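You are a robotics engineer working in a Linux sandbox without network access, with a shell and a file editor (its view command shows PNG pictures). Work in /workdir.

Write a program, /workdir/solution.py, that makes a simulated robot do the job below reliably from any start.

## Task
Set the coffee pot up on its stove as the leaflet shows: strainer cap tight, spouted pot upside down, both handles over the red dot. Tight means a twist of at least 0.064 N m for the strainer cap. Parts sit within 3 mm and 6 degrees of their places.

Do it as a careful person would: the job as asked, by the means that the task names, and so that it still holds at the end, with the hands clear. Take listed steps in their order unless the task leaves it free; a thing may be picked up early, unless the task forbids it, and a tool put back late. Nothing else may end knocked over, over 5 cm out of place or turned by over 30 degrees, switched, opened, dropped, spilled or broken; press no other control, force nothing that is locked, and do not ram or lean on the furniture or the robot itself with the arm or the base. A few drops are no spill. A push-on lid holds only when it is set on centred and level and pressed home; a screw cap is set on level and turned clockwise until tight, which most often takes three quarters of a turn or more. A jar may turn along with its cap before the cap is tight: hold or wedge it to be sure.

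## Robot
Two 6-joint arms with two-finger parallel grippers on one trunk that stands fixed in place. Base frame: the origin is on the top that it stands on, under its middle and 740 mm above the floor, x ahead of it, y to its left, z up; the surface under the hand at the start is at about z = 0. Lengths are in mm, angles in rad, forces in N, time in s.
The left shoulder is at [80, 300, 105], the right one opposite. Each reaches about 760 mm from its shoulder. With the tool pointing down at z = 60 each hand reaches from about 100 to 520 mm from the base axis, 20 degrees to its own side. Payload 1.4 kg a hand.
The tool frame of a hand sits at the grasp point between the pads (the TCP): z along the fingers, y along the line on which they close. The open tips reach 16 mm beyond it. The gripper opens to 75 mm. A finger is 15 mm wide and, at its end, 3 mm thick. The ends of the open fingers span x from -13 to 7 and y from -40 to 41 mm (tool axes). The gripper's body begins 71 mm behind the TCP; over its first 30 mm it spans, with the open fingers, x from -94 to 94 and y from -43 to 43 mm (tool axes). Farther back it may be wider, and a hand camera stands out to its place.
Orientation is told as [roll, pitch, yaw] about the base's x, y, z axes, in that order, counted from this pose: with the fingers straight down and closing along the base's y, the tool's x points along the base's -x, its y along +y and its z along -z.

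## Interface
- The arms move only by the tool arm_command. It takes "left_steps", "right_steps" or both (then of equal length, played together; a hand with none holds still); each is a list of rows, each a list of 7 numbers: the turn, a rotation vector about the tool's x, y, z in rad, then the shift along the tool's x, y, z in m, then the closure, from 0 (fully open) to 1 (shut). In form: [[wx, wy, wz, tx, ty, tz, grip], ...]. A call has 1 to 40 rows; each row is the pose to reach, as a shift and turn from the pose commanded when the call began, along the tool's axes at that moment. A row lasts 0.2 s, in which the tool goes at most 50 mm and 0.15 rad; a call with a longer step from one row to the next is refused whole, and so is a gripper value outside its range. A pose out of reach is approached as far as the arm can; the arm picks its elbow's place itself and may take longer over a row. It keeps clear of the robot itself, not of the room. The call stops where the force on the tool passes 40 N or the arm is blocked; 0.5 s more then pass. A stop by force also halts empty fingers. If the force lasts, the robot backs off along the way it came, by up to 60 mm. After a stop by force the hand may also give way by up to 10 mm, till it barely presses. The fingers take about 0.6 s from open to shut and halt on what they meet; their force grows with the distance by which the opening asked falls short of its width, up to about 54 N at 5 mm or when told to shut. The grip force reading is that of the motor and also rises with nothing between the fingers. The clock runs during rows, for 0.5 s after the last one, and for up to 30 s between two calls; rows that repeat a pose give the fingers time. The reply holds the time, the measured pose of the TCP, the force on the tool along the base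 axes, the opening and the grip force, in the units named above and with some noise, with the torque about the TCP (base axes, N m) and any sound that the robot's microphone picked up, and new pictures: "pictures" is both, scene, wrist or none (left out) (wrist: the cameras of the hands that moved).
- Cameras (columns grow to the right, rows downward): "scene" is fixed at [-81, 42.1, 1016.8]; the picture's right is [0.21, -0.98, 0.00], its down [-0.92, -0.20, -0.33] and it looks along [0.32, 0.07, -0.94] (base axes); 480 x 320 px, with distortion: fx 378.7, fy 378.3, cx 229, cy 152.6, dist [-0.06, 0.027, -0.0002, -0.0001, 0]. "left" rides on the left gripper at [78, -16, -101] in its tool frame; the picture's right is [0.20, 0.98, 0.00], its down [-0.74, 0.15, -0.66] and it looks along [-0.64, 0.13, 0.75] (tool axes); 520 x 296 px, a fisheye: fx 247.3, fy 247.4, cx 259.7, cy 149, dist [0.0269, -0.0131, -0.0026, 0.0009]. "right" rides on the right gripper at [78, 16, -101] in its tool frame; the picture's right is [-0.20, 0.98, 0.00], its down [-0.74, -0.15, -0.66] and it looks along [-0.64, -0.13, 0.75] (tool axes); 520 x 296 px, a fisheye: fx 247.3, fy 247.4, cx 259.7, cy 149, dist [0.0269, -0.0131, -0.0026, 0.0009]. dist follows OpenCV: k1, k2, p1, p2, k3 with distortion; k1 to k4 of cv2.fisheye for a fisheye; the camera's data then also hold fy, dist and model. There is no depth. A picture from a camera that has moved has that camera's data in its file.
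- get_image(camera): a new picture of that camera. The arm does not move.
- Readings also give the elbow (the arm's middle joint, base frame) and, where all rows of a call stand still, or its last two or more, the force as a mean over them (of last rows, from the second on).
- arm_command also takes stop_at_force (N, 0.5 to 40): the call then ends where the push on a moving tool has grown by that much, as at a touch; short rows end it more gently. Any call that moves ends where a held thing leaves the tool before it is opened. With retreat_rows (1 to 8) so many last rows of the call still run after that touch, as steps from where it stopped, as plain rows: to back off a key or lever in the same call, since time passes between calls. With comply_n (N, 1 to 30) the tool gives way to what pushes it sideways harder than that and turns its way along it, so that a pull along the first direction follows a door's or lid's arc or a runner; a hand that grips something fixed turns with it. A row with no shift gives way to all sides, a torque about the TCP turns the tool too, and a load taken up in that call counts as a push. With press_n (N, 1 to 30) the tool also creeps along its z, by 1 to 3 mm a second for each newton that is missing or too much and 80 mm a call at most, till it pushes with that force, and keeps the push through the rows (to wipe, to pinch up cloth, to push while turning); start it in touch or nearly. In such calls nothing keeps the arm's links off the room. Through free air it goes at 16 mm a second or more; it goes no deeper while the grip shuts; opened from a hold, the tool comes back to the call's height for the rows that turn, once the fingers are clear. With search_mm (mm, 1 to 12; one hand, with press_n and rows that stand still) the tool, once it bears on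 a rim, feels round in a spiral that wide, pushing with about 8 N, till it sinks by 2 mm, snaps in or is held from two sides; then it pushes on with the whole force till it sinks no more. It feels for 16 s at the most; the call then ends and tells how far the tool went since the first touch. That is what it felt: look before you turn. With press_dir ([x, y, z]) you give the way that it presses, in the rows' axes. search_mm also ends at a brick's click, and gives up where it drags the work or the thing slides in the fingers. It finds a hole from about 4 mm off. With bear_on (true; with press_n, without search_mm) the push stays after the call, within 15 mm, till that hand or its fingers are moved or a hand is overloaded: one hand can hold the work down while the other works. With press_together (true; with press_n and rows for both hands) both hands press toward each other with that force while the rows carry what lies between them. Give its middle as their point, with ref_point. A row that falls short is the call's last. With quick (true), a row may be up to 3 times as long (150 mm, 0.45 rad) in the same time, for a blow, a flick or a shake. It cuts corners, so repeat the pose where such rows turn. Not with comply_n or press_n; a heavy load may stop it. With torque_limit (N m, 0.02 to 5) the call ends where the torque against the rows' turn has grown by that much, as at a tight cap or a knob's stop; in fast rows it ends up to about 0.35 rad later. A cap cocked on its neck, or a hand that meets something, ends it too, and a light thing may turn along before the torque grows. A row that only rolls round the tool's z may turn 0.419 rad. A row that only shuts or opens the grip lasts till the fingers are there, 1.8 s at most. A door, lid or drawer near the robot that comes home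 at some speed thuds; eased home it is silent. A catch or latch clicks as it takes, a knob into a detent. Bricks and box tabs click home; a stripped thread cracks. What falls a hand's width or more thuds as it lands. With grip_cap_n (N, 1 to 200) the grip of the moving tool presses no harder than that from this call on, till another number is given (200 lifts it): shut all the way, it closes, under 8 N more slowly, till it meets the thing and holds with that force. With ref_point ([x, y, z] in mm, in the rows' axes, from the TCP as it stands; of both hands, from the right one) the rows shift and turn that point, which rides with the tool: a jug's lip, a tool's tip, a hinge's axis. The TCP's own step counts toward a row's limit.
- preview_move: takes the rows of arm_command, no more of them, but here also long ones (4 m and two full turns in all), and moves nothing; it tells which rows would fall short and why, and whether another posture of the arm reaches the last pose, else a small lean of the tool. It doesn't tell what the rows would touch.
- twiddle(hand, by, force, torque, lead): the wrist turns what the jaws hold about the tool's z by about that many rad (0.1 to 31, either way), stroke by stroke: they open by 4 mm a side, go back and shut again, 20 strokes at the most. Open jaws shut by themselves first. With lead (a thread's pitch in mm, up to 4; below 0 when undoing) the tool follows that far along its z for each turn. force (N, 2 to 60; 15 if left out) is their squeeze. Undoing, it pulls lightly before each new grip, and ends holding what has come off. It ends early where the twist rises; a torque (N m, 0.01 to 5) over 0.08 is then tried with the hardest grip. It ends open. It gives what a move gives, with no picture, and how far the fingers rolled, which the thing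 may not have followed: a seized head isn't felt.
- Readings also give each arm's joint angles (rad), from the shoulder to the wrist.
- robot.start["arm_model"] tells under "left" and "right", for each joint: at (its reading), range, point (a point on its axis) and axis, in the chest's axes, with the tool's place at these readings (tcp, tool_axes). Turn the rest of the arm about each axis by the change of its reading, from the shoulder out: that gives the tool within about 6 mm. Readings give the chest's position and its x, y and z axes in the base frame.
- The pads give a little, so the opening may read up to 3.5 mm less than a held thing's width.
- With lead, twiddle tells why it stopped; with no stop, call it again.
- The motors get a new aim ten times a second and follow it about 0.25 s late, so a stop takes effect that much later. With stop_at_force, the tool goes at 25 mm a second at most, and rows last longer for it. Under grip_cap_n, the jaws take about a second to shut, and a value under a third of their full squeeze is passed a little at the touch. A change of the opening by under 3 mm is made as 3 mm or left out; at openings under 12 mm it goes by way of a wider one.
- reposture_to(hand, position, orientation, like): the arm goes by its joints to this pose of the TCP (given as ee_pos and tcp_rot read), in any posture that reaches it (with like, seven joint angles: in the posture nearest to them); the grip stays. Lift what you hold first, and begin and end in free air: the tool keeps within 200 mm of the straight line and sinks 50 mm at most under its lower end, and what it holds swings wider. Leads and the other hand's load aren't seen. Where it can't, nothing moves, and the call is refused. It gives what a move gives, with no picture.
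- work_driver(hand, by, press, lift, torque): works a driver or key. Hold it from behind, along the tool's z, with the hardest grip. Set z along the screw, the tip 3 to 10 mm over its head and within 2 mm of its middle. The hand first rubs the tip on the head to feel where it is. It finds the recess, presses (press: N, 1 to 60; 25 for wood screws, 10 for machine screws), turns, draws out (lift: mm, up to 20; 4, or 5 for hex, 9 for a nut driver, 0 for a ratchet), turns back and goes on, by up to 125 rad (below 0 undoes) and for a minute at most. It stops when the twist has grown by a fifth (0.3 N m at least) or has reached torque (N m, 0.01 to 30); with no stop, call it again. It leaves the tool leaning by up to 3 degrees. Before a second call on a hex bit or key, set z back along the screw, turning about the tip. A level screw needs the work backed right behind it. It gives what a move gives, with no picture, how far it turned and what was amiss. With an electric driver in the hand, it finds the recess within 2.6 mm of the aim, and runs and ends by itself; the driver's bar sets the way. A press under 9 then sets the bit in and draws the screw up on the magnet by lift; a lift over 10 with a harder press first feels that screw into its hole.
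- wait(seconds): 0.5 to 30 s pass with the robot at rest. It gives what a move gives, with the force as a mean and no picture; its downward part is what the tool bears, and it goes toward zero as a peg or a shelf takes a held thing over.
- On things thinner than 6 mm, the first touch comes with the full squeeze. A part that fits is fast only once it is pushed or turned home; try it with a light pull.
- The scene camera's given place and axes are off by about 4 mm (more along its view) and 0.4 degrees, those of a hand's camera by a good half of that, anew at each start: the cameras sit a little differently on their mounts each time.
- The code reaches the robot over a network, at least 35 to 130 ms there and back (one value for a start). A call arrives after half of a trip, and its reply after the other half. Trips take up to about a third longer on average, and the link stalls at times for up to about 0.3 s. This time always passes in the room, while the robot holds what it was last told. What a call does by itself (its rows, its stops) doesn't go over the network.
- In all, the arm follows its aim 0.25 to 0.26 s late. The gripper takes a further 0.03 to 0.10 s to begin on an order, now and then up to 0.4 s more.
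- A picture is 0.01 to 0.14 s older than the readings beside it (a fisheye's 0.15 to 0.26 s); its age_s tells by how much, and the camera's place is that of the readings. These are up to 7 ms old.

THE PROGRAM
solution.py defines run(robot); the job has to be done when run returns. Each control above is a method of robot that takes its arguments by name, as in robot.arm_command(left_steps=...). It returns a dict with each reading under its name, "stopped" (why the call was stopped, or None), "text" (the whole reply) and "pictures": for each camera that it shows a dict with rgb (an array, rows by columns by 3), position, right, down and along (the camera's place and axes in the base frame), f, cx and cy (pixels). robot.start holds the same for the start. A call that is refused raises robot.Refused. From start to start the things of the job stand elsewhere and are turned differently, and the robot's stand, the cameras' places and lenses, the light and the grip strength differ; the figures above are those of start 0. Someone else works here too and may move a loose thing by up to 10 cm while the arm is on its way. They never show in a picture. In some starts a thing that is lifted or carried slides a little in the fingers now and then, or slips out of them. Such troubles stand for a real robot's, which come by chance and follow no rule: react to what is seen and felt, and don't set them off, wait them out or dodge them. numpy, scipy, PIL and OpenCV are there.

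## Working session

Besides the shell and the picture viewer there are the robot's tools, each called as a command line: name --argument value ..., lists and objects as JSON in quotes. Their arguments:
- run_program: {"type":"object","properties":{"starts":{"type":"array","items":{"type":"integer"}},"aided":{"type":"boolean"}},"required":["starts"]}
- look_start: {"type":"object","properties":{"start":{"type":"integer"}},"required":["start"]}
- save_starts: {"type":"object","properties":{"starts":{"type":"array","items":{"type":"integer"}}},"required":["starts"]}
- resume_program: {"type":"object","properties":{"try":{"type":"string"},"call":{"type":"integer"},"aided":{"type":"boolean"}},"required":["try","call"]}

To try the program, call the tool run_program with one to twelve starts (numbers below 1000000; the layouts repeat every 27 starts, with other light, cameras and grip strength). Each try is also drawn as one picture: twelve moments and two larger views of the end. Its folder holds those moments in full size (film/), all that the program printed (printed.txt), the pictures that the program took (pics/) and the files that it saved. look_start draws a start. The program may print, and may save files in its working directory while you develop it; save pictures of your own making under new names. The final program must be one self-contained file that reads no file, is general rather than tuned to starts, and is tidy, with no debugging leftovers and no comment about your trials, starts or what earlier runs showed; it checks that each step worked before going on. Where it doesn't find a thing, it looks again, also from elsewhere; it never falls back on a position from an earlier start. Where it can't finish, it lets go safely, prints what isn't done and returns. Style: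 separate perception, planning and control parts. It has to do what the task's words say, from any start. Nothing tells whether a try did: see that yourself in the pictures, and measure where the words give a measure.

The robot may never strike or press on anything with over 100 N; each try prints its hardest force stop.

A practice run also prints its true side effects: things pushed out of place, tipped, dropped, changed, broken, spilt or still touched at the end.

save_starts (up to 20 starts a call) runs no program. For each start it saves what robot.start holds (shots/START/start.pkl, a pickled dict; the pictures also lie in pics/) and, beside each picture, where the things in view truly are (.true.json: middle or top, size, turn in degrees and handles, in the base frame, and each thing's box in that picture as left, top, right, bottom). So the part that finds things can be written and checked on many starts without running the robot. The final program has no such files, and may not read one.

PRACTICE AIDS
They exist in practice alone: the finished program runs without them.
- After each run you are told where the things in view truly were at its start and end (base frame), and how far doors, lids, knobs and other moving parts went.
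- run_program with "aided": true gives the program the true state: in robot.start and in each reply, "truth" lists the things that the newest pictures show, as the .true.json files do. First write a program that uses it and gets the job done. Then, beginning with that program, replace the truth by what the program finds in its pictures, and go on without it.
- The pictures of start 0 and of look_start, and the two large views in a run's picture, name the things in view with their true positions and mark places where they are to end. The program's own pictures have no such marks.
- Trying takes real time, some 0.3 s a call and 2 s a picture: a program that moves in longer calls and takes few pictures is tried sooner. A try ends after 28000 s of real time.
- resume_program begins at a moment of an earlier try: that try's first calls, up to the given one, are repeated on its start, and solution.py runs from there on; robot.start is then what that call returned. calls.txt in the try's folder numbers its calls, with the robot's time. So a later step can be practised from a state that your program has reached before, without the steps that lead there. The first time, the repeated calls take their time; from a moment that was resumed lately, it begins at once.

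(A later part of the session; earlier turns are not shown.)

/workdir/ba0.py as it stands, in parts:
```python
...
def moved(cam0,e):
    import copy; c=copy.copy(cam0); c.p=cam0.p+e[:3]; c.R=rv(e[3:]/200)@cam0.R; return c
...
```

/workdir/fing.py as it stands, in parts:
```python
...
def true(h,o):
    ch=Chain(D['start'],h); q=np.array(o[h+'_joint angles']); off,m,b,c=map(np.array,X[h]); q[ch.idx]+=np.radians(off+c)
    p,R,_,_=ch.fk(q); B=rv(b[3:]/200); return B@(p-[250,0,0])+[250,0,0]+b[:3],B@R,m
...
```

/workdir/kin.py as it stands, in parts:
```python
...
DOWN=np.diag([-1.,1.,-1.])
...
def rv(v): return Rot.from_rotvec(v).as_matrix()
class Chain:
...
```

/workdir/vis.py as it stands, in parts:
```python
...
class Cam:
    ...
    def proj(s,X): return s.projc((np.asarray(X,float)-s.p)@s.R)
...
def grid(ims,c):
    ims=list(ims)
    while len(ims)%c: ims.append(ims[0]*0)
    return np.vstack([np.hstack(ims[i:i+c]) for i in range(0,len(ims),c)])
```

```bash
cd /workdir; cat runs/007*/printed.txt | head -42
```

```text
go 1.2 pos [0.9 0.1 1.5] err [0.9 0.1 1.5] [-0.14  0.24 -0.07] dq [ -3.   7. -12.  10.  -5.  -4.] F [1.5 1.3 0.8] 
wait 2.3 pos [0.8 0.  1.4] err [0.8 0.  1.4] [-0.24  0.25 -0.11] dq [ -3.   7. -12.  10.  -5.  -4.] F [1.5 1.  1.5] 
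wait 3.4 pos [ 0.7 -0.1  1.3] err [ 0.7 -0.1  1.3] [-0.24  0.25 -0.11] dq [ -3.   7. -12.  10.  -5.  -4.] F [1.9 0.  1.9] 
wait 4.5 pos [ 0.7 -0.1  1.3] err [ 0.7 -0.1  1.3] [-0.12  0.36 -0.06] dq [ -3.   7. -12.  10.  -5.  -4.] F [ 1.4 -0.3  1.7] 
wait 5.5 pos [ 0.7 -0.1  1.2] err [ 0.7 -0.1  1.2] [-0.12  0.36 -0.06] dq [ -3.   7. -12.  10.  -5.  -4.] F [2.5 0.2 1.9] 
wait5 11.1 pos [ 0.3 -0.1  1. ] err [ 0.3 -0.1  1. ] [-0.12  0.36 -0.12] dq [ -3.   7. -10.  10.  -5.  -4.] F [1.4 1.4 1.2] 
ax0 1 11.9 pos [ 0.3 -0.4  1. ] err [-0.7 -0.4  1. ] [-0.12  0.36 -0.06] dq [-0.  3. -7. 11. -5. -1.] F [-0.1  1.  -0.6] 
ax0 2 12.8 pos [ 0.3 -0.3  0.9] err [-1.7 -0.3  0.9] [-0.12  0.36 -0.06] dq [ 0. -0. -4. 11. -5. -1.] F [-0.7  0.4 -0.1] 
ax0 3 13.6 pos [ 0.4 -0.1  0.8] err [-2.6 -0.1  0.8] [-0.12  0.36 -0.06] dq [-1. -4. -1. 10. -5.  0.] F [-0.9  0.7 -1.7] 
ax0 4 14.6 pos [1.5 0.  0.3] err [-2.5  0.   0.3] [-0.23  0.37 -0.11] dq [-0. -5.  2.  8. -6. -1.] F [ 1.7 -0.7  2.2] 
ax0 6 15.4 pos [2.  0.4 0.1] err [-4.   0.4  0.1] [-0.23  0.37  0.01] dq [ -1. -10.   9.   9.  -4.  -0.] F [-1.7  0.2 -1.2] 
ax0 8 16.2 pos [ 2.9  0.2 -2.1] err [-5.1  0.2 -2.1] [-0.1   0.64  0.05] dq [ 0. -8. 15.  5. -5.  1.] F [-3.4  0.6 -2.1] 
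ax0 7 17.0 pos [ 2.8 -0.2 -2. ] err [-4.2 -0.2 -2. ] [-0.1   0.64 -0.06] dq [ 2. -5. 12.  5. -4.  3.] F [-1.9  0.5 -0.7] 
ax0 6 17.8 pos [ 2.8 -0.3 -1.9] err [-3.2 -0.3 -1.9] [-0.1   0.64 -0.06] dq [ 1. -1.  9.  4. -4.  2.] F [-0.4  0.9 -1. ] 
ax0 5 18.6 pos [ 2.7 -0.3 -1.9] err [-2.3 -0.3 -1.9] [-0.1   0.64 -0.06] dq [ 0.  1.  6.  4. -4.  1.] F [-0.3 -0.3 -0.2] 
ax0 4 19.4 pos [ 2.8 -0.3 -1.7] err [-1.2 -0.3 -1.7] [-0.1   0.64 -0.06] dq [-0.  4.  2.  3. -4.  1.] F [1.2 0.3 0.2] 
ax0 2 20.2 pos [ 2.4 -0.4 -0.8] err [ 0.4 -0.4 -0.8] [-0.12  0.36 -0.12] dq [ 0.  7. -4.  4. -5. -1.] F [3.9 0.2 4. ] 
ax0 0 21.0 pos [ 1.4 -0.5  0.1] err [ 1.4 -0.5  0.1] [-0.25  0.14 -0.17] dq [-1.  8. -7.  3. -5. -2.] F [ 4.8 -0.1  2.9] 
ax1 1 21.8 pos [ 1.  -0.1 -0.4] err [ 1.  -1.1 -0.4] [-0.24  0.25 -0.05] dq [ 1.  8. -6.  3. -4.  2.] F [ 3.2 -0.8  1.4] 
ax1 2 22.6 pos [ 0.6  0.7 -1.2] err [ 0.6 -1.3 -1.2] [-0.22  0.48  0.01] dq [ 0.  9. -5.  3. -4.  3.] F [ 1.2 -0.4  0.8] 
ax1 3 23.4 pos [ 0.6  1.6 -0.5] err [ 0.6 -1.4 -0.5] [-0.12  0.36 -0.01] dq [ 3.  7. -3.  3. -3.  4.] F [ 2.3 -2.3  1.5] 
ax1 4 24.2 pos [ 0.7  2.5 -0.6] err [ 0.7 -1.5 -0.6] [-0.08  0.24  0.01] dq [ 3.  8. -4.  3. -2.  3.] F [ 2.5 -1.   1.4] 
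ax1 6 25.0 pos [ 0.8  4.5 -1.2] err [ 0.8 -1.5 -1.2] [0.03 0.34 0.  ] dq [ 5.  9. -4.  1.  1.  5.] F [ 1.9 -0.6 -0.1] 
ax1 8 25.9 pos [ 0.9  6.6 -0.7] err [ 0.9 -1.4 -0.7] [0.14 0.33 0.16] dq [ 6.  8. -5.  1.  4.  7.] F [ 2.6 -0.2  1.5] 
ax1 7 26.6 pos [ 0.9  6.6 -0.7] err [ 0.9 -0.4 -0.7] [0.14 0.33 0.16] dq [ 2.  8. -4.  1.  3.  4.] F [ 2.4 -0.7  1.4] 
ax1 6 27.5 pos [ 0.8  5.8 -0.8] err [ 0.8 -0.2 -0.8] [0.14 0.33 0.04] dq [ 1.  7. -4.  1.  1.  2.] F [ 1.8 -0.5 -0.8] 
ax1 5 28.3 pos [ 0.7  5.4 -0.8] err [ 0.7  0.4 -0.8] [ 0.14  0.33 -0.07] dq [-0.  7. -3.  1. -0. -1.] F [ 2.2 -0.7  1.2] 
ax1 4 29.1 pos [ 0.7  5.  -0.8] err [ 0.7  1.  -0.8] [ 0.14  0.33 -0.13] dq [-4.  6. -3.  1. -2. -5.] F [1.5 0.6 1.3] 
ax1 2 29.9 pos [ 0.4  3.  -0.7] err [ 0.4  1.  -0.7] [ 0.04  0.34 -0.29] dq [-3.  5. -2.  1. -2. -7.] F [0.7 1.2 0.2] 
ax1 0 30.7 pos [ 0.2  1.  -0.8] err [ 0.2  1.  -0.8] [-0.07  0.35 -0.33] dq [-5.  3. -0.  1. -5. -9.] F [-0.5  1.3 -1. ] 
ax2 1 31.5 pos [-0.1  0.5 -0.9] err [-0.1  0.5 -1.9] [-0.07  0.35 -0.33] dq [-3.  3.  4. -3. -5. -7.] F [ 0.3  2.2 -0.2] 
ax2 2 32.3 pos [-0.1  0.6 -0.8] err [-0.1  0.6 -2.8] [-0.08  0.24 -0.33] dq [-3.  3.  7. -4. -5. -7.] F [ 0.9  0.1 -1.8] 
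ax2 3 33.1 pos [-0.2  0.6 -0.8] err [-0.2  0.6 -3.8] [-0.07  0.35 -0.27] dq [-3.  2. 11. -8. -5. -7.] F [-0.7  0.6 -2.1] 
ax2 4 33.9 pos [-0.1  0.6 -0.7] err [-0.1  0.6 -4.7] [-0.07  0.35 -0.27] dq [ -3.   2.  16. -12.  -5.  -7.] F [-0.3  0.6 -2.6] 
ax2 6 34.7 pos [-0.2  0.7  1.2] err [-0.2  0.7 -4.8] [-0.07  0.35 -0.27] dq [ -3.   1.  18. -13.  -5.  -7.] F [-0.9  0.6 -2.6] 
ax2 8 35.5 pos [-0.3  0.5  3.5] err [-0.3  0.5 -4.5] [-0.08  0.24 -0.33] dq [ -3.   0.  17. -12.  -5.  -7.] F [-0.5  0.8 -0.7] 
ax2 7 36.3 pos [-0.3  0.5  3.5] err [-0.3  0.5 -3.5] [-0.08  0.24 -0.33] dq [-3.  1. 13. -8. -5. -7.] F [1.5 1.2 0.3] 
ax2 6 37.1 pos [-0.3  0.5  3.5] err [-0.3  0.5 -2.5] [-0.08  0.24 -0.33] dq [-3.  1.  8. -4. -5. -7.] F [1.9 0.3 1.7] 
ax2 5 37.9 pos [-0.3  0.3  3.4] err [-0.3  0.3 -1.6] [-0.08  0.24 -0.33] dq [-3.  1.  4. -0. -5. -7.] F [0.6 0.3 1.2] 
ax2 4 38.7 pos [-0.3  0.4  3.5] err [-0.3  0.4 -0.5] [-0.08  0.24 -0.33] dq [-3.  2. -0.  2. -5. -7.] F [ 3.  -1.   3.4] 
ax2 2 39.5 pos [-0.2  0.3  2.9] err [-0.2  0.3  0.9] [-0.08  0.24 -0.33] dq [-3.  3. -6.  7. -5. -7.] F [3.2 0.2 2.3] 
ax2 0 40.4 pos [-0.7  0.5 -0.3] err [-0.7  0.5 -0.3] [-0.06  0.47 -0.33] dq [-3.  3. -1.  6. -5. -7.] F [2.9 0.7 0.7] 
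```

```bash
cd /workdir
python3 -c "
from vis import *
from scipy.optimize import least_squares
for i in [0,1,2,10]:
  s=pickle.load(open(f'shots/{i}/start.pkl','rb'))
  for h in ['left','right']:
    c=Chain(s,h); p,R,P,A=c.fk([0,0,0,np.pi/2,np.pi/2,np.pi/2,0]); print(i,h,p,P[1],P[2],P[3],P[4],P[5],np.abs(R-DOWN).max())
log=pickle.load(open('runs/005_start26/log.pkl','rb'))['log']
def fk(q,m,k):
    R0=rv([0,0,m*q[0]]); R1=R0@rv([0,q[1],0]); R3=R1@rv([0,q[3]-np.pi/2,0]); R4=R3@rv([0,q[4]-np.pi/2,0]); R6=R4@rv([-m*(q[5]-np.pi/2),0,0])@rv([0,0,-m*q[6]])@DOWN
    return np.array([60,-300*m,k[0]])+R0@[k[1],0,0]+R1@[0,0,k[2]]+R3@[k[3],0,k[4]]+R4@[0,0,-k[5]]+R6@[k[6],0,k[7]],R6
k0=np.array([105,20,264,245,60,74,44,166.3])
f=lambda k:np.concatenate([fk(l['q'],1 if l['hand']=='right' else -1,k)[0]-l['p'] for l in log])
print(f(k0).reshape(-1,3).std(0),f(k0).reshape(-1,3).mean(0)); r=least_squares(f,k0); print(r.x,r.fun.reshape(-1,3).std(0))
for h in ['left','right']:
  a=[];b=[]
  for l in log:
    if l['hand']!=h: continue
    p,R=fk(l['q'],1 if h=='right' else -1,k0); c=Cam(l['pic']); a.append(R.T@(c.p-p)); b.append(Rot.from_matrix(R.T@c.R))
  m=Rot.concatenate(b).mean(); print(np.mean(a,0),np.std(a,0),m.as_matrix().T.round(4).tolist(),np.std([(x*m.inv()).as_rotvec() for x in b],0)*1000)
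"
```

```text
0 left [281.106 299.966 188.816] [ 80.101 299.988 105.1  ] [ 80.022 299.963 369.151] [325.113 299.936 429.13 ] [364.598 299.999 355.147] [325.064 300.    319.818] 0.00013162402648058755
0 right [ 281.16  -300.03   188.904] [  80.101 -299.957  105.1  ] [  80.109 -299.961  369.103] [ 325.086 -299.933  429.138] [ 364.557 -300.022  355.202] [ 325.097 -299.968  319.867] 0.00019520016714042552
1 left [280.933 300.218 188.777] [ 80.001 300.175 105.   ] [ 79.984 300.166 369.033] [325.008 300.16  429.022] [364.458 300.19  355.078] [325.033 300.223 319.694] 5.863270503112799e-05
1 right [ 280.989 -299.809  188.676] [  80.001 -299.778  105.   ] [  79.939 -299.816  369.042] [ 324.951 -299.75   428.963] [ 364.51  -299.788  354.975] [ 324.941 -299.792  319.737] 4.6522829168222296e-05
2 left [280.976 300.078 188.732] [ 80.001 300.082 105.   ] [ 79.983 300.094 368.975] [325.046 300.084 429.012] [364.536 300.133 355.084] [325.051 300.136 319.7  ] 0.0001542235093139056
2 right [ 281.007 -299.909  188.727] [  80.001 -299.882  105.   ] [  79.966 -299.836  369.039] [ 324.962 -299.921  429.07 ] [ 364.517 -299.96   355.031] [ 324.966 -299.914  319.72 ] 9.728664183133953e-05
10 left [280.694 299.95  188.582] [ 79.701 299.964 104.9  ] [ 79.681 299.988 368.96 ] [324.648 299.955 428.95 ] [364.157 299.972 354.927] [324.686 299.99  319.64 ] 8.9656019118505e-05
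10 right [ 280.695 -299.951  188.616] [  79.741 -299.985  104.9  ] [  79.697 -300.038  368.913] [ 324.614 -300.004  428.898] [ 364.134 -300.027  354.924] [ 324.7   -299.98   319.589] 4.835195775658699e-05
[0.239 0.23  0.24 ] [-0.003 -0.033 -0.037]
[104.945  19.778 263.947 245.154  60.193  73.977  43.956 166.314] [0.24  0.225 0.238]
[ 78.438 -16.193 -99.828] [0.373 0.179 0.245] [[0.2019, 0.9794, 0.0003], [-0.7387, 0.1525, -0.6566], [-0.6431, 0.1323, 0.7543]] [0.785 0.994 1.012]
[  77.932   16.057 -100.09 ] [0.449 0.522 0.204] [[-0.2041, 0.979, 0.0001], [-0.7382, -0.1538, -0.6568], [-0.643, -0.1341, 0.7541]] [0.862 0.907 0.774]
```

save_starts --starts '[27,28,29,30,31,32,33,34,35,36,37,38,39,40,41,42,43,44,45,46]'

```text
shots/27: start.pkl, pics/000_scene.true.json, pics/000_right.true.json, pics/000_left.true.json
shots/28: start.pkl, pics/000_scene.true.json, pics/000_right.true.json, pics/000_left.true.json
shots/29: start.pkl, pics/000_scene.true.json, pics/000_right.true.json, pics/000_left.true.json
shots/30: start.pkl, pics/000_scene.true.json, pics/000_right.true.json, pics/000_left.true.json
shots/31: start.pkl, pics/000_scene.true.json, pics/000_right.true.json, pics/000_left.true.json
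shots/32: start.pkl, pics/000_scene.true.json, pics/000_right.true.json, pics/000_left.true.json
shots/33: start.pkl, pics/000_scene.true.json, pics/000_right.true.json, pics/000_left.true.json
shots/34: start.pkl, pics/000_scene.true.json, pics/000_right.true.json, pics/000_left.true.json
shots/35: start.pkl, pics/000_scene.true.json, pics/000_right.true.json, pics/000_left.true.json
shots/36: start.pkl, pics/000_scene.true.json, pics/000_right.true.json, pics/000_left.true.json
shots/37: start.pkl, pics/000_scene.true.json, pics/000_right.true.json, pics/000_left.true.json
shots/38: start.pkl, pics/000_scene.true.json, pics/000_right.true.json, pics/000_left.true.json
shots/39: start.pkl, pics/000_scene.true.json, pics/000_right.true.json, pics/000_left.true.json
shots/40: start.pkl, pics/000_scene.true.json, pics/000_right.true.json, pics/000_left.true.json
shots/41: start.pkl, pics/000_scene.true.json, pics/000_right.true.json, pics/000_left.true.json
shots/42: start.pkl, pics/000_scene.true.json, pics/000_right.true.json, pics/000_left.true.json
shots/43: start.pkl, pics/000_scene.true.json, pics/000_right.true.json, pics/000_left.true.json
shots/44: start.pkl, pics/000_scene.true.json, pics/000_right.true.json, pics/000_left.true.json
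shots/45: start.pkl, pics/000_scene.true.json, pics/000_right.true.json, pics/000_left.true.json
shots/46: start.pkl, pics/000_scene.true.json, pics/000_right.true.json, pics/000_left.true.json
```

save_starts --starts '[47,48,49,50,51,52,53,54,55,56,57,58,59,60,61,62,63,64,65,66]'

```text
shots/47: start.pkl, pics/000_scene.true.json, pics/000_right.true.json, pics/000_left.true.json
shots/48: start.pkl, pics/000_scene.true.json, pics/000_right.true.json, pics/000_left.true.json
shots/49: start.pkl, pics/000_scene.true.json, pics/000_right.true.json, pics/000_left.true.json
shots/50: start.pkl, pics/000_scene.true.json, pics/000_right.true.json, pics/000_left.true.json
shots/51: start.pkl, pics/000_scene.true.json, pics/000_right.true.json, pics/000_left.true.json
shots/52: start.pkl, pics/000_scene.true.json, pics/000_right.true.json, pics/000_left.true.json
shots/53: start.pkl, pics/000_scene.true.json, pics/000_right.true.json, pics/000_left.true.json
shots/54: start.pkl, pics/000_scene.true.json, pics/000_right.true.json, pics/000_left.true.json
shots/55: start.pkl, pics/000_scene.true.json, pics/000_right.true.json, pics/000_left.true.json
shots/56: start.pkl, pics/000_scene.true.json, pics/000_right.true.json, pics/000_left.true.json
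shots/57: start.pkl, pics/000_scene.true.json, pics/000_right.true.json, pics/000_left.true.json
shots/58: start.pkl, pics/000_scene.true.json, pics/000_right.true.json, pics/000_left.true.json
shots/59: start.pkl, pics/000_scene.true.json, pics/000_right.true.json, pics/000_left.true.json
shots/60: start.pkl, pics/000_scene.true.json, pics/000_right.true.json, pics/000_left.true.json
shots/61: start.pkl, pics/000_scene.true.json, pics/000_right.true.json, pics/000_left.true.json
shots/62: start.pkl, pics/000_scene.true.json, pics/000_right.true.json, pics/000_left.true.json
shots/63: start.pkl, pics/000_scene.true.json, pics/000_right.true.json, pics/000_left.true.json
shots/64: start.pkl, pics/000_scene.true.json, pics/000_right.true.json, pics/000_left.true.json
shots/65: start.pkl, pics/000_scene.true.json, pics/000_right.true.json, pics/000_left.true.json
shots/66: start.pkl, pics/000_scene.true.json, pics/000_right.true.json, pics/000_left.true.json
```

```bash
cd /workdir
cat > dv.py <<'EOF'
from vis import *
import json
def shot(i):
    s=pickle.load(open(f'shots/{i}/start.pkl','rb')); T={}
    for c in ['scene','left','right']:
        for t in json.load(open(f'shots/{i}/pics/000_{c}.true.json'))['things']: T[t['name'].split()[-1]]=t
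    return s,{n:tpose(n,t) for n,t in T.items()}
def tpose(n,t):
    a=np.radians(t['yaw']); o={'boiler':-30,'pot':-14.5,'stove':-21.5}.get(n,0)
    return np.array([t['centre'][0]+o*np.cos(a),t['centre'][1]+o*np.sin(a),a])
EOF
python3 -c "
from dv import *
for i in [0,27,54,10,37,64]: s,T=shot(i); print(i,{n:p.round(1).tolist() for n,p in T.items()},Cam(s['pictures']['scene']).p)
rows=[]
for n,z in [('boiler',60),('pot',60),('basket',67),('cap',13),('burner',24),('stove',14)]:
  ims=[]
  for i in range(27,51):
    s,T=shot(i); c=Cam(s['pictures']['scene']); f=c.rgb.astype(np.float32)+1
    r,g,b=f[...,0],f[...,1],f[...,2]; t=(r-b)/(r+b); hu=(g-b)/np.maximum(r-b,1)
    m=(t>0.15)&(t<0.45)&(hu>0.48)&(hu<0.9); w=np.median(f[m],0)
    if n=='boiler': print(i,w,m.mean().round(2),end=' | ')
    im=np.clip(f/w*[150,123,84],0,255).astype(np.uint8)[...,::-1]
    x,y,a=T[n]; gx=np.linspace(-65,105,120); gy=np.linspace(-64,64,90); X,Y=np.meshgrid(gx,gy)
    uv=c.proj(np.stack([x+X*np.cos(a)+Y*np.sin(a),y+X*np.sin(a)-Y*np.cos(a),z+0*X],-1)).astype(np.float32)
    ims.append(cv2.remap(np.ascontiguousarray(im),uv[...,0],uv[...,1],cv2.INTER_CUBIC))
  rows.append(grid(ims,12))
cv2.imwrite('v/a.png',np.vstack(rows))
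"
```

```text
0 {'stove': [211.2, 46.8, -2.7], 'burner': [121.0, -139.0, -1.9], 'boiler': [318.2, 454.6, 2.0], 'basket': [293.0, 298.0, 1.9], 'pot': [333.2, -42.5, 1.5], 'cap': [400.0, 223.0, 2.9], 'leaflet': [624.0, 47.0, -1.4]} [ -81.    42.1 1016.8]
27 {'stove': [211.2, 46.8, -2.7], 'burner': [121.0, -139.0, -1.9], 'boiler': [318.2, 454.6, 2.0], 'basket': [293.0, 298.0, 1.9], 'pot': [333.2, -42.5, 1.5], 'cap': [400.0, 223.0, 2.9], 'leaflet': [624.0, 47.0, -1.4]} [ -46.4   35.4 1394.9]
54 {'stove': [211.2, 46.8, -2.7], 'burner': [121.0, -139.0, -1.9], 'boiler': [318.2, 454.6, 2.0], 'basket': [293.0, 298.0, 1.9], 'pot': [333.2, -42.5, 1.5], 'cap': [400.0, 223.0, 2.9], 'leaflet': [624.0, 47.0, -1.4]} [  51.5   72.  1060.2]
10 {'stove': [295.2, -420.6, -0.4], 'burner': [537.0, -215.0, -2.9], 'boiler': [168.1, 19.7, 2.3], 'basket': [360.0, -67.0, 2.1], 'pot': [611.7, -415.7, 0.4], 'cap': [203.0, -215.0, 3.1]} [ 122.6 -707.2 1404.7]
37 {'stove': [295.2, -420.6, -0.4], 'burner': [537.0, -215.0, -2.9], 'boiler': [168.1, 19.7, 2.3], 'basket': [360.0, -67.0, 2.1], 'pot': [611.7, -415.7, 0.4], 'cap': [203.0, -215.0, 3.1]} [ 219.8 -474.6 1124.1]
64 {'stove': [295.2, -420.6, -0.4], 'burner': [537.0, -215.0, -2.9], 'boiler': [168.1, 19.7, 2.3], 'basket': [360.0, -67.0, 2.1], 'pot': [611.7, -415.7, 0.4], 'cap': [203.0, -215.0, 3.1]} [  41.7 -644.2 1410.7]
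27 [155. 131.  94.] 0.47 | 28 [172. 137.  94.] 0.46 | 29 [166. 143. 106.] 0.56 | 30 [168. 135.  94.] 0.37 | 31 [207. 166. 118.] 0.44 | 32 [209. 172. 119.] 0.55 | 33 [162. 131.  91.] 0.41 | 34 [164. 133.  91.] 0.52 | 35 [166. 132.  90.] 0.33 | 36 [196. 159. 111.] 0.44 | 37 [163. 134.  92.] 0.37 | 38 [167. 136.  93.] 0.46 | 39 [158. 126.  89.] 0.36 | 40 [194. 160. 108.] 0.34 | 41 [168. 141.  97.] 0.46 | 42 [139. 118.  87.] 0.51 | 43 [156. 130.  92.] 0.37 | 44 [155. 128.  91.] 0.55 | 45 [154. 122.  84.] 0.34 | 46 [184. 154. 110.] 0.53 | 47 [169. 139.  97.] 0.53 | 48 [131. 108.  79.] 0.5 | 49 [184. 158. 119.] 0.44 | 50 [182. 147. 100.] 0.41 | 
```

View /workdir/v/a.png

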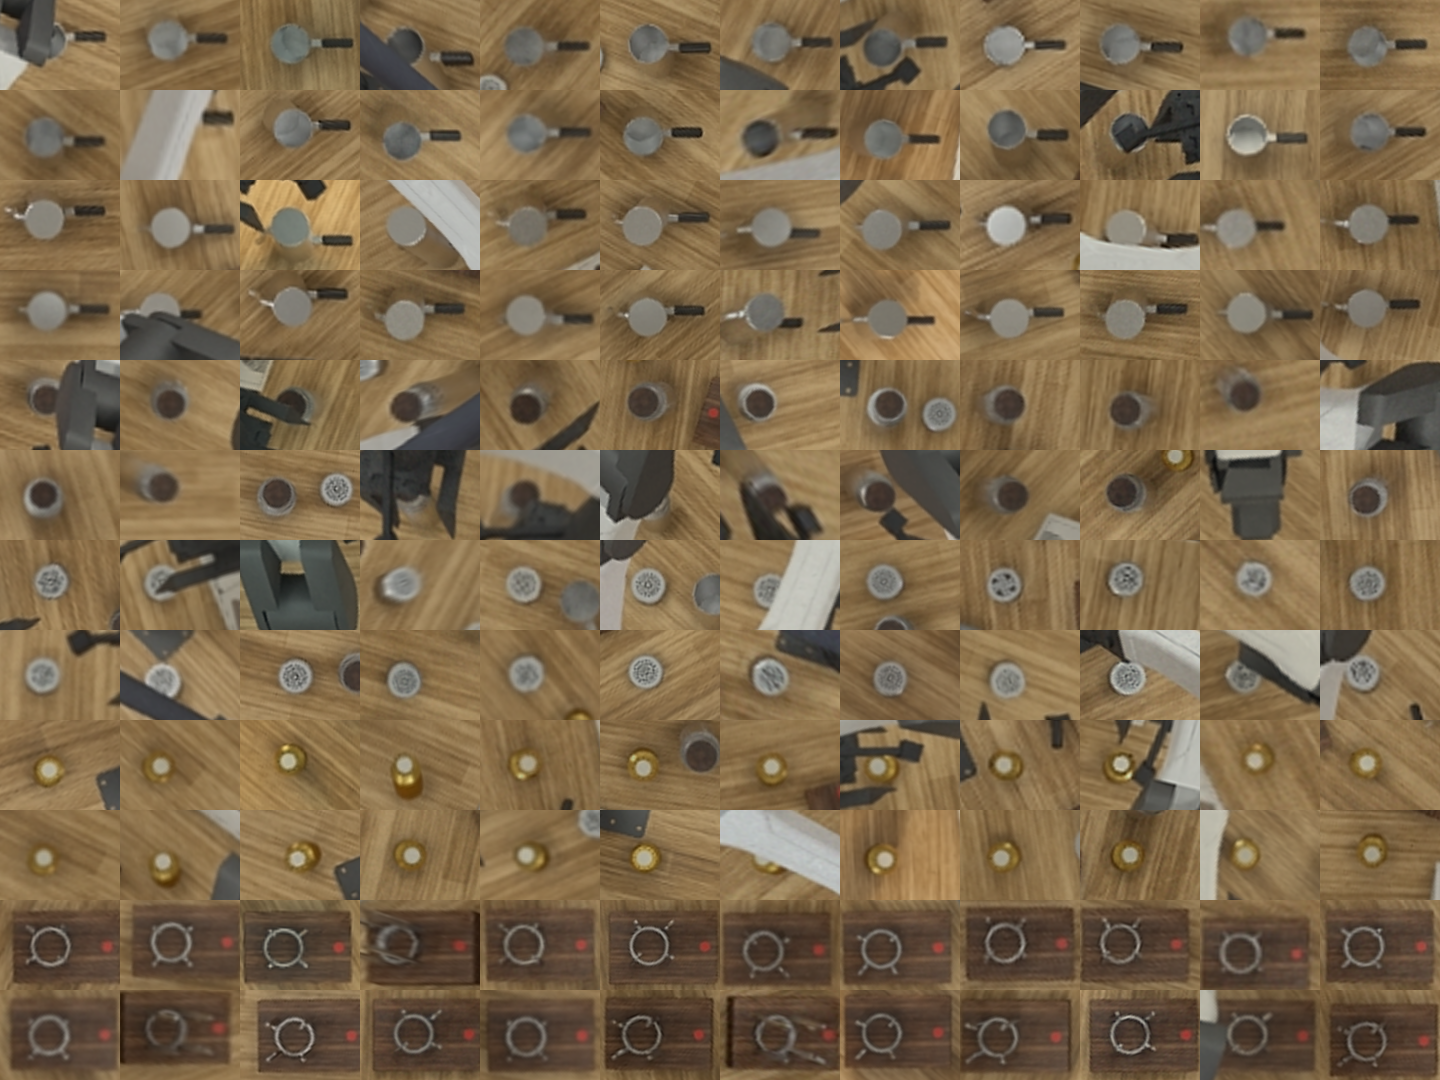

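```bash
cd /workdir; cat > cstat.py <<'EOF'
from dv import *
import collections
def norm(rgb):
    f=rgb.astype(np.float32)+4; r,g,b=f[...,0],f[...,1],f[...,2]; t=(r-b)/(r+b); hu=(g-b)/np.maximum(r-b,1)
    m=(t>0.13)&(t<0.45)&(hu>0.48)&(hu<0.9)&(g>70); w=np.median(f[m],0); n=np.log(f/w)
    return np.dstack([n[...,1],n[...,2]-n[...,0],n[...,0]-n[...,1]+0.35*(n[...,2]-n[...,0])])
def ring(r,z,c=0):
    a=np.arange(12)*np.pi/6; return np.c_[c+r*np.cos(a),r*np.sin(a),z+0*a]
S={'pot':('pot',ring(12,60)),'boiler':('boiler',ring(12,60)),'cap':('cap',ring(13,13)),'coffee':('basket',ring(7,66)),'board':('stove',np.array([[x,y,14] for x in (45,55) for y in (-30,-15,0,15,30)])),'wood':('cap',ring(60,0))}
def stats(items):
  out=collections.defaultdict(list)
  for c,T in items:
    N=norm(c.rgb)
    def get(n,P):
        x,y,a=T[n]; X=P@rv([0,0,a]).T+[x,y,0]; uv=np.round(c.proj(X)).astype(int)
        if (uv<0).any() or (uv>=c.rgb.shape[1::-1]).any() or (c.fish and (uv[:,1].max()>100 or np.linalg.norm(X[0]-c.p)>350)): return None
        return N[uv[:,1],uv[:,0]]
    for k,(n,P) in S.items():
        v=get(n,P)
        if v is not None: out[k].append(np.median(v,0))
    def blob(cx,z,r): return np.array([[cx+x,y,z] for x in np.linspace(-r,r,9) for y in np.linspace(-r,r,9)])
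    for k,n,P,key in [('dot','stove',blob(80,14,12),lambda v:v[:,2]),('wick','burner',blob(0,24,10),lambda v:v[:,1]),('brass','burner',blob(0,20,22),lambda v:-v[:,1]),('handle','boiler',blob(65,48,12),lambda v:-v[:,0])]:
        v=get(n,P)
        if v is not None: out[k].append(v[np.argsort(-key(v))[8]])
  for k,v in out.items(): print('%7s'%k,len(v),*[np.percentile(np.array(v)[:,j],[2,12,50,88,98]).round(2) for j in range(3)])
stats([(Cam(s['pictures']['scene']),T) for s,T in map(shot,range(67))])
from ba0 import moved
D=pickle.load(open('runs/005_start26/log.pkl','rb')); E,g,poses,*_=pickle.load(open('ba5.pkl','rb'))
print(); stats([(moved(Cam(l['pic']),e),{n.split()[-1]:p for n,p in poses.items()}) for l,e in zip(D['log'],E)])
# leaflet rectification
ims=[]
for i in [2,7,20,25,5,16]:
    s,T=shot(i); c=Cam(s['pictures']['scene']); x,y,a=T['leaflet']
    Y,S_=np.meshgrid(np.linspace(-250,250,500),np.linspace(1.15,-0.15,367))
    P=np.stack([Y,-96.5*(1-S_),265*S_],-1)@rv([0,0,a]).T+[x,y,0]; uv=c.proj(P).astype(np.float32)
    im=cv2.remap(c.rgb[...,::-1],uv[...,0],uv[...,1],cv2.INTER_CUBIC); cv2.rectangle(im,(40,42),(460,324),(0,0,255),1); ims.append(im)
cv2.imwrite('v/a.png',grid(ims,3))
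EOF
python3 cstat.py
```

```text
    pot 67 [-0.13 -0.02  0.08  0.15  0.43] [0.42 0.44 0.47 0.49 0.55] [-0.02 -0.01 -0.01 -0.   -0.  ]
 boiler 67 [-0.63 -0.38 -0.09  0.05  0.18] [0.46 0.51 0.54 0.57 0.59] [-0.03 -0.02 -0.02 -0.01 -0.  ]
    cap 67 [-0.51 -0.11  0.05  0.14  0.24] [0.38 0.47 0.51 0.54 0.56] [-0.03 -0.02 -0.01 -0.01  0.  ]
 coffee 67 [-1.03 -0.9  -0.78 -0.68 -0.25] [0.1  0.2  0.24 0.38 0.54] [-0.02  0.02  0.07  0.08  0.09]
  board 67 [-0.8  -0.76 -0.64 -0.56 -0.53] [-0.02  0.01  0.08  0.12  0.14] [0.07 0.08 0.09 0.1  0.1 ]
   wood 67 [-0.47 -0.15 -0.05  0.04  0.16] [-0.07 -0.06 -0.    0.2   0.47] [-0.02 -0.01 -0.    0.    0.01]
    dot 67 [-0.74 -0.68 -0.54 -0.47 -0.41] [-0.38 -0.35 -0.27 -0.16 -0.12] [0.24 0.32 0.4  0.44 0.48]
   wick 67 [0.21 0.26 0.3  0.37 0.43] [0.24 0.36 0.41 0.44 0.51] [-0.03 -0.03 -0.02 -0.01 -0.01]
  brass 67 [-0.5  -0.44 -0.33 -0.18 -0.01] [-0.74 -0.58 -0.49 -0.35 -0.24] [-0.18 -0.15 -0.1  -0.06 -0.04]
 handle 67 [-1.26 -1.1  -0.96 -0.77 -0.57] [-0.04  0.03  0.25  0.4   0.45] [-0.03 -0.02  0.    0.03  0.04]

 handle 8 [-3.05 -1.66 -1.12 -0.89 -0.89] [-0.27 -0.19  0.26  0.32  0.34] [-0.06 -0.04 -0.    0.02  0.02]
    cap 6 [-0.37 -0.3  -0.07  0.22  0.23] [0.49 0.51 0.53 0.54 0.54] [-0.02 -0.02 -0.01 -0.01 -0.01]
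 boiler 5 [-0.43 -0.4  -0.28 -0.04  0.03] [0.45 0.46 0.5  0.55 0.56] [-0.01 -0.01 -0.01 -0.01 -0.01]
  board 13 [-0.75 -0.66 -0.47 -0.3  -0.26] [-0.03  0.02  0.16  0.24  0.27] [0.05 0.06 0.07 0.08 0.09]
    dot 12 [-0.55 -0.45 -0.37 -0.15 -0.03] [-0.39 -0.38 -0.25 -0.06  0.08] [0.25 0.33 0.46 0.52 0.53]
   wick 14 [0.27 0.33 0.37 0.41 0.44] [0.4  0.42 0.44 0.48 0.49] [-0.04 -0.03 -0.02 -0.02 -0.01]
    pot 4 [-0.42 -0.35 -0.18 -0.08 -0.05] [0.41 0.43 0.5  0.52 0.52] [-0.02 -0.02 -0.02 -0.02 -0.02]
 coffee 6 [-0.99 -0.97 -0.87 -0.76 -0.76] [0.19 0.2  0.22 0.24 0.25] [0.07 0.07 0.07 0.08 0.08]
  brass 9 [-0.3  -0.24 -0.12 -0.01  0.03] [-0.7  -0.53 -0.5  -0.46 -0.44] [-0.18 -0.16 -0.15 -0.12 -0.12]
```

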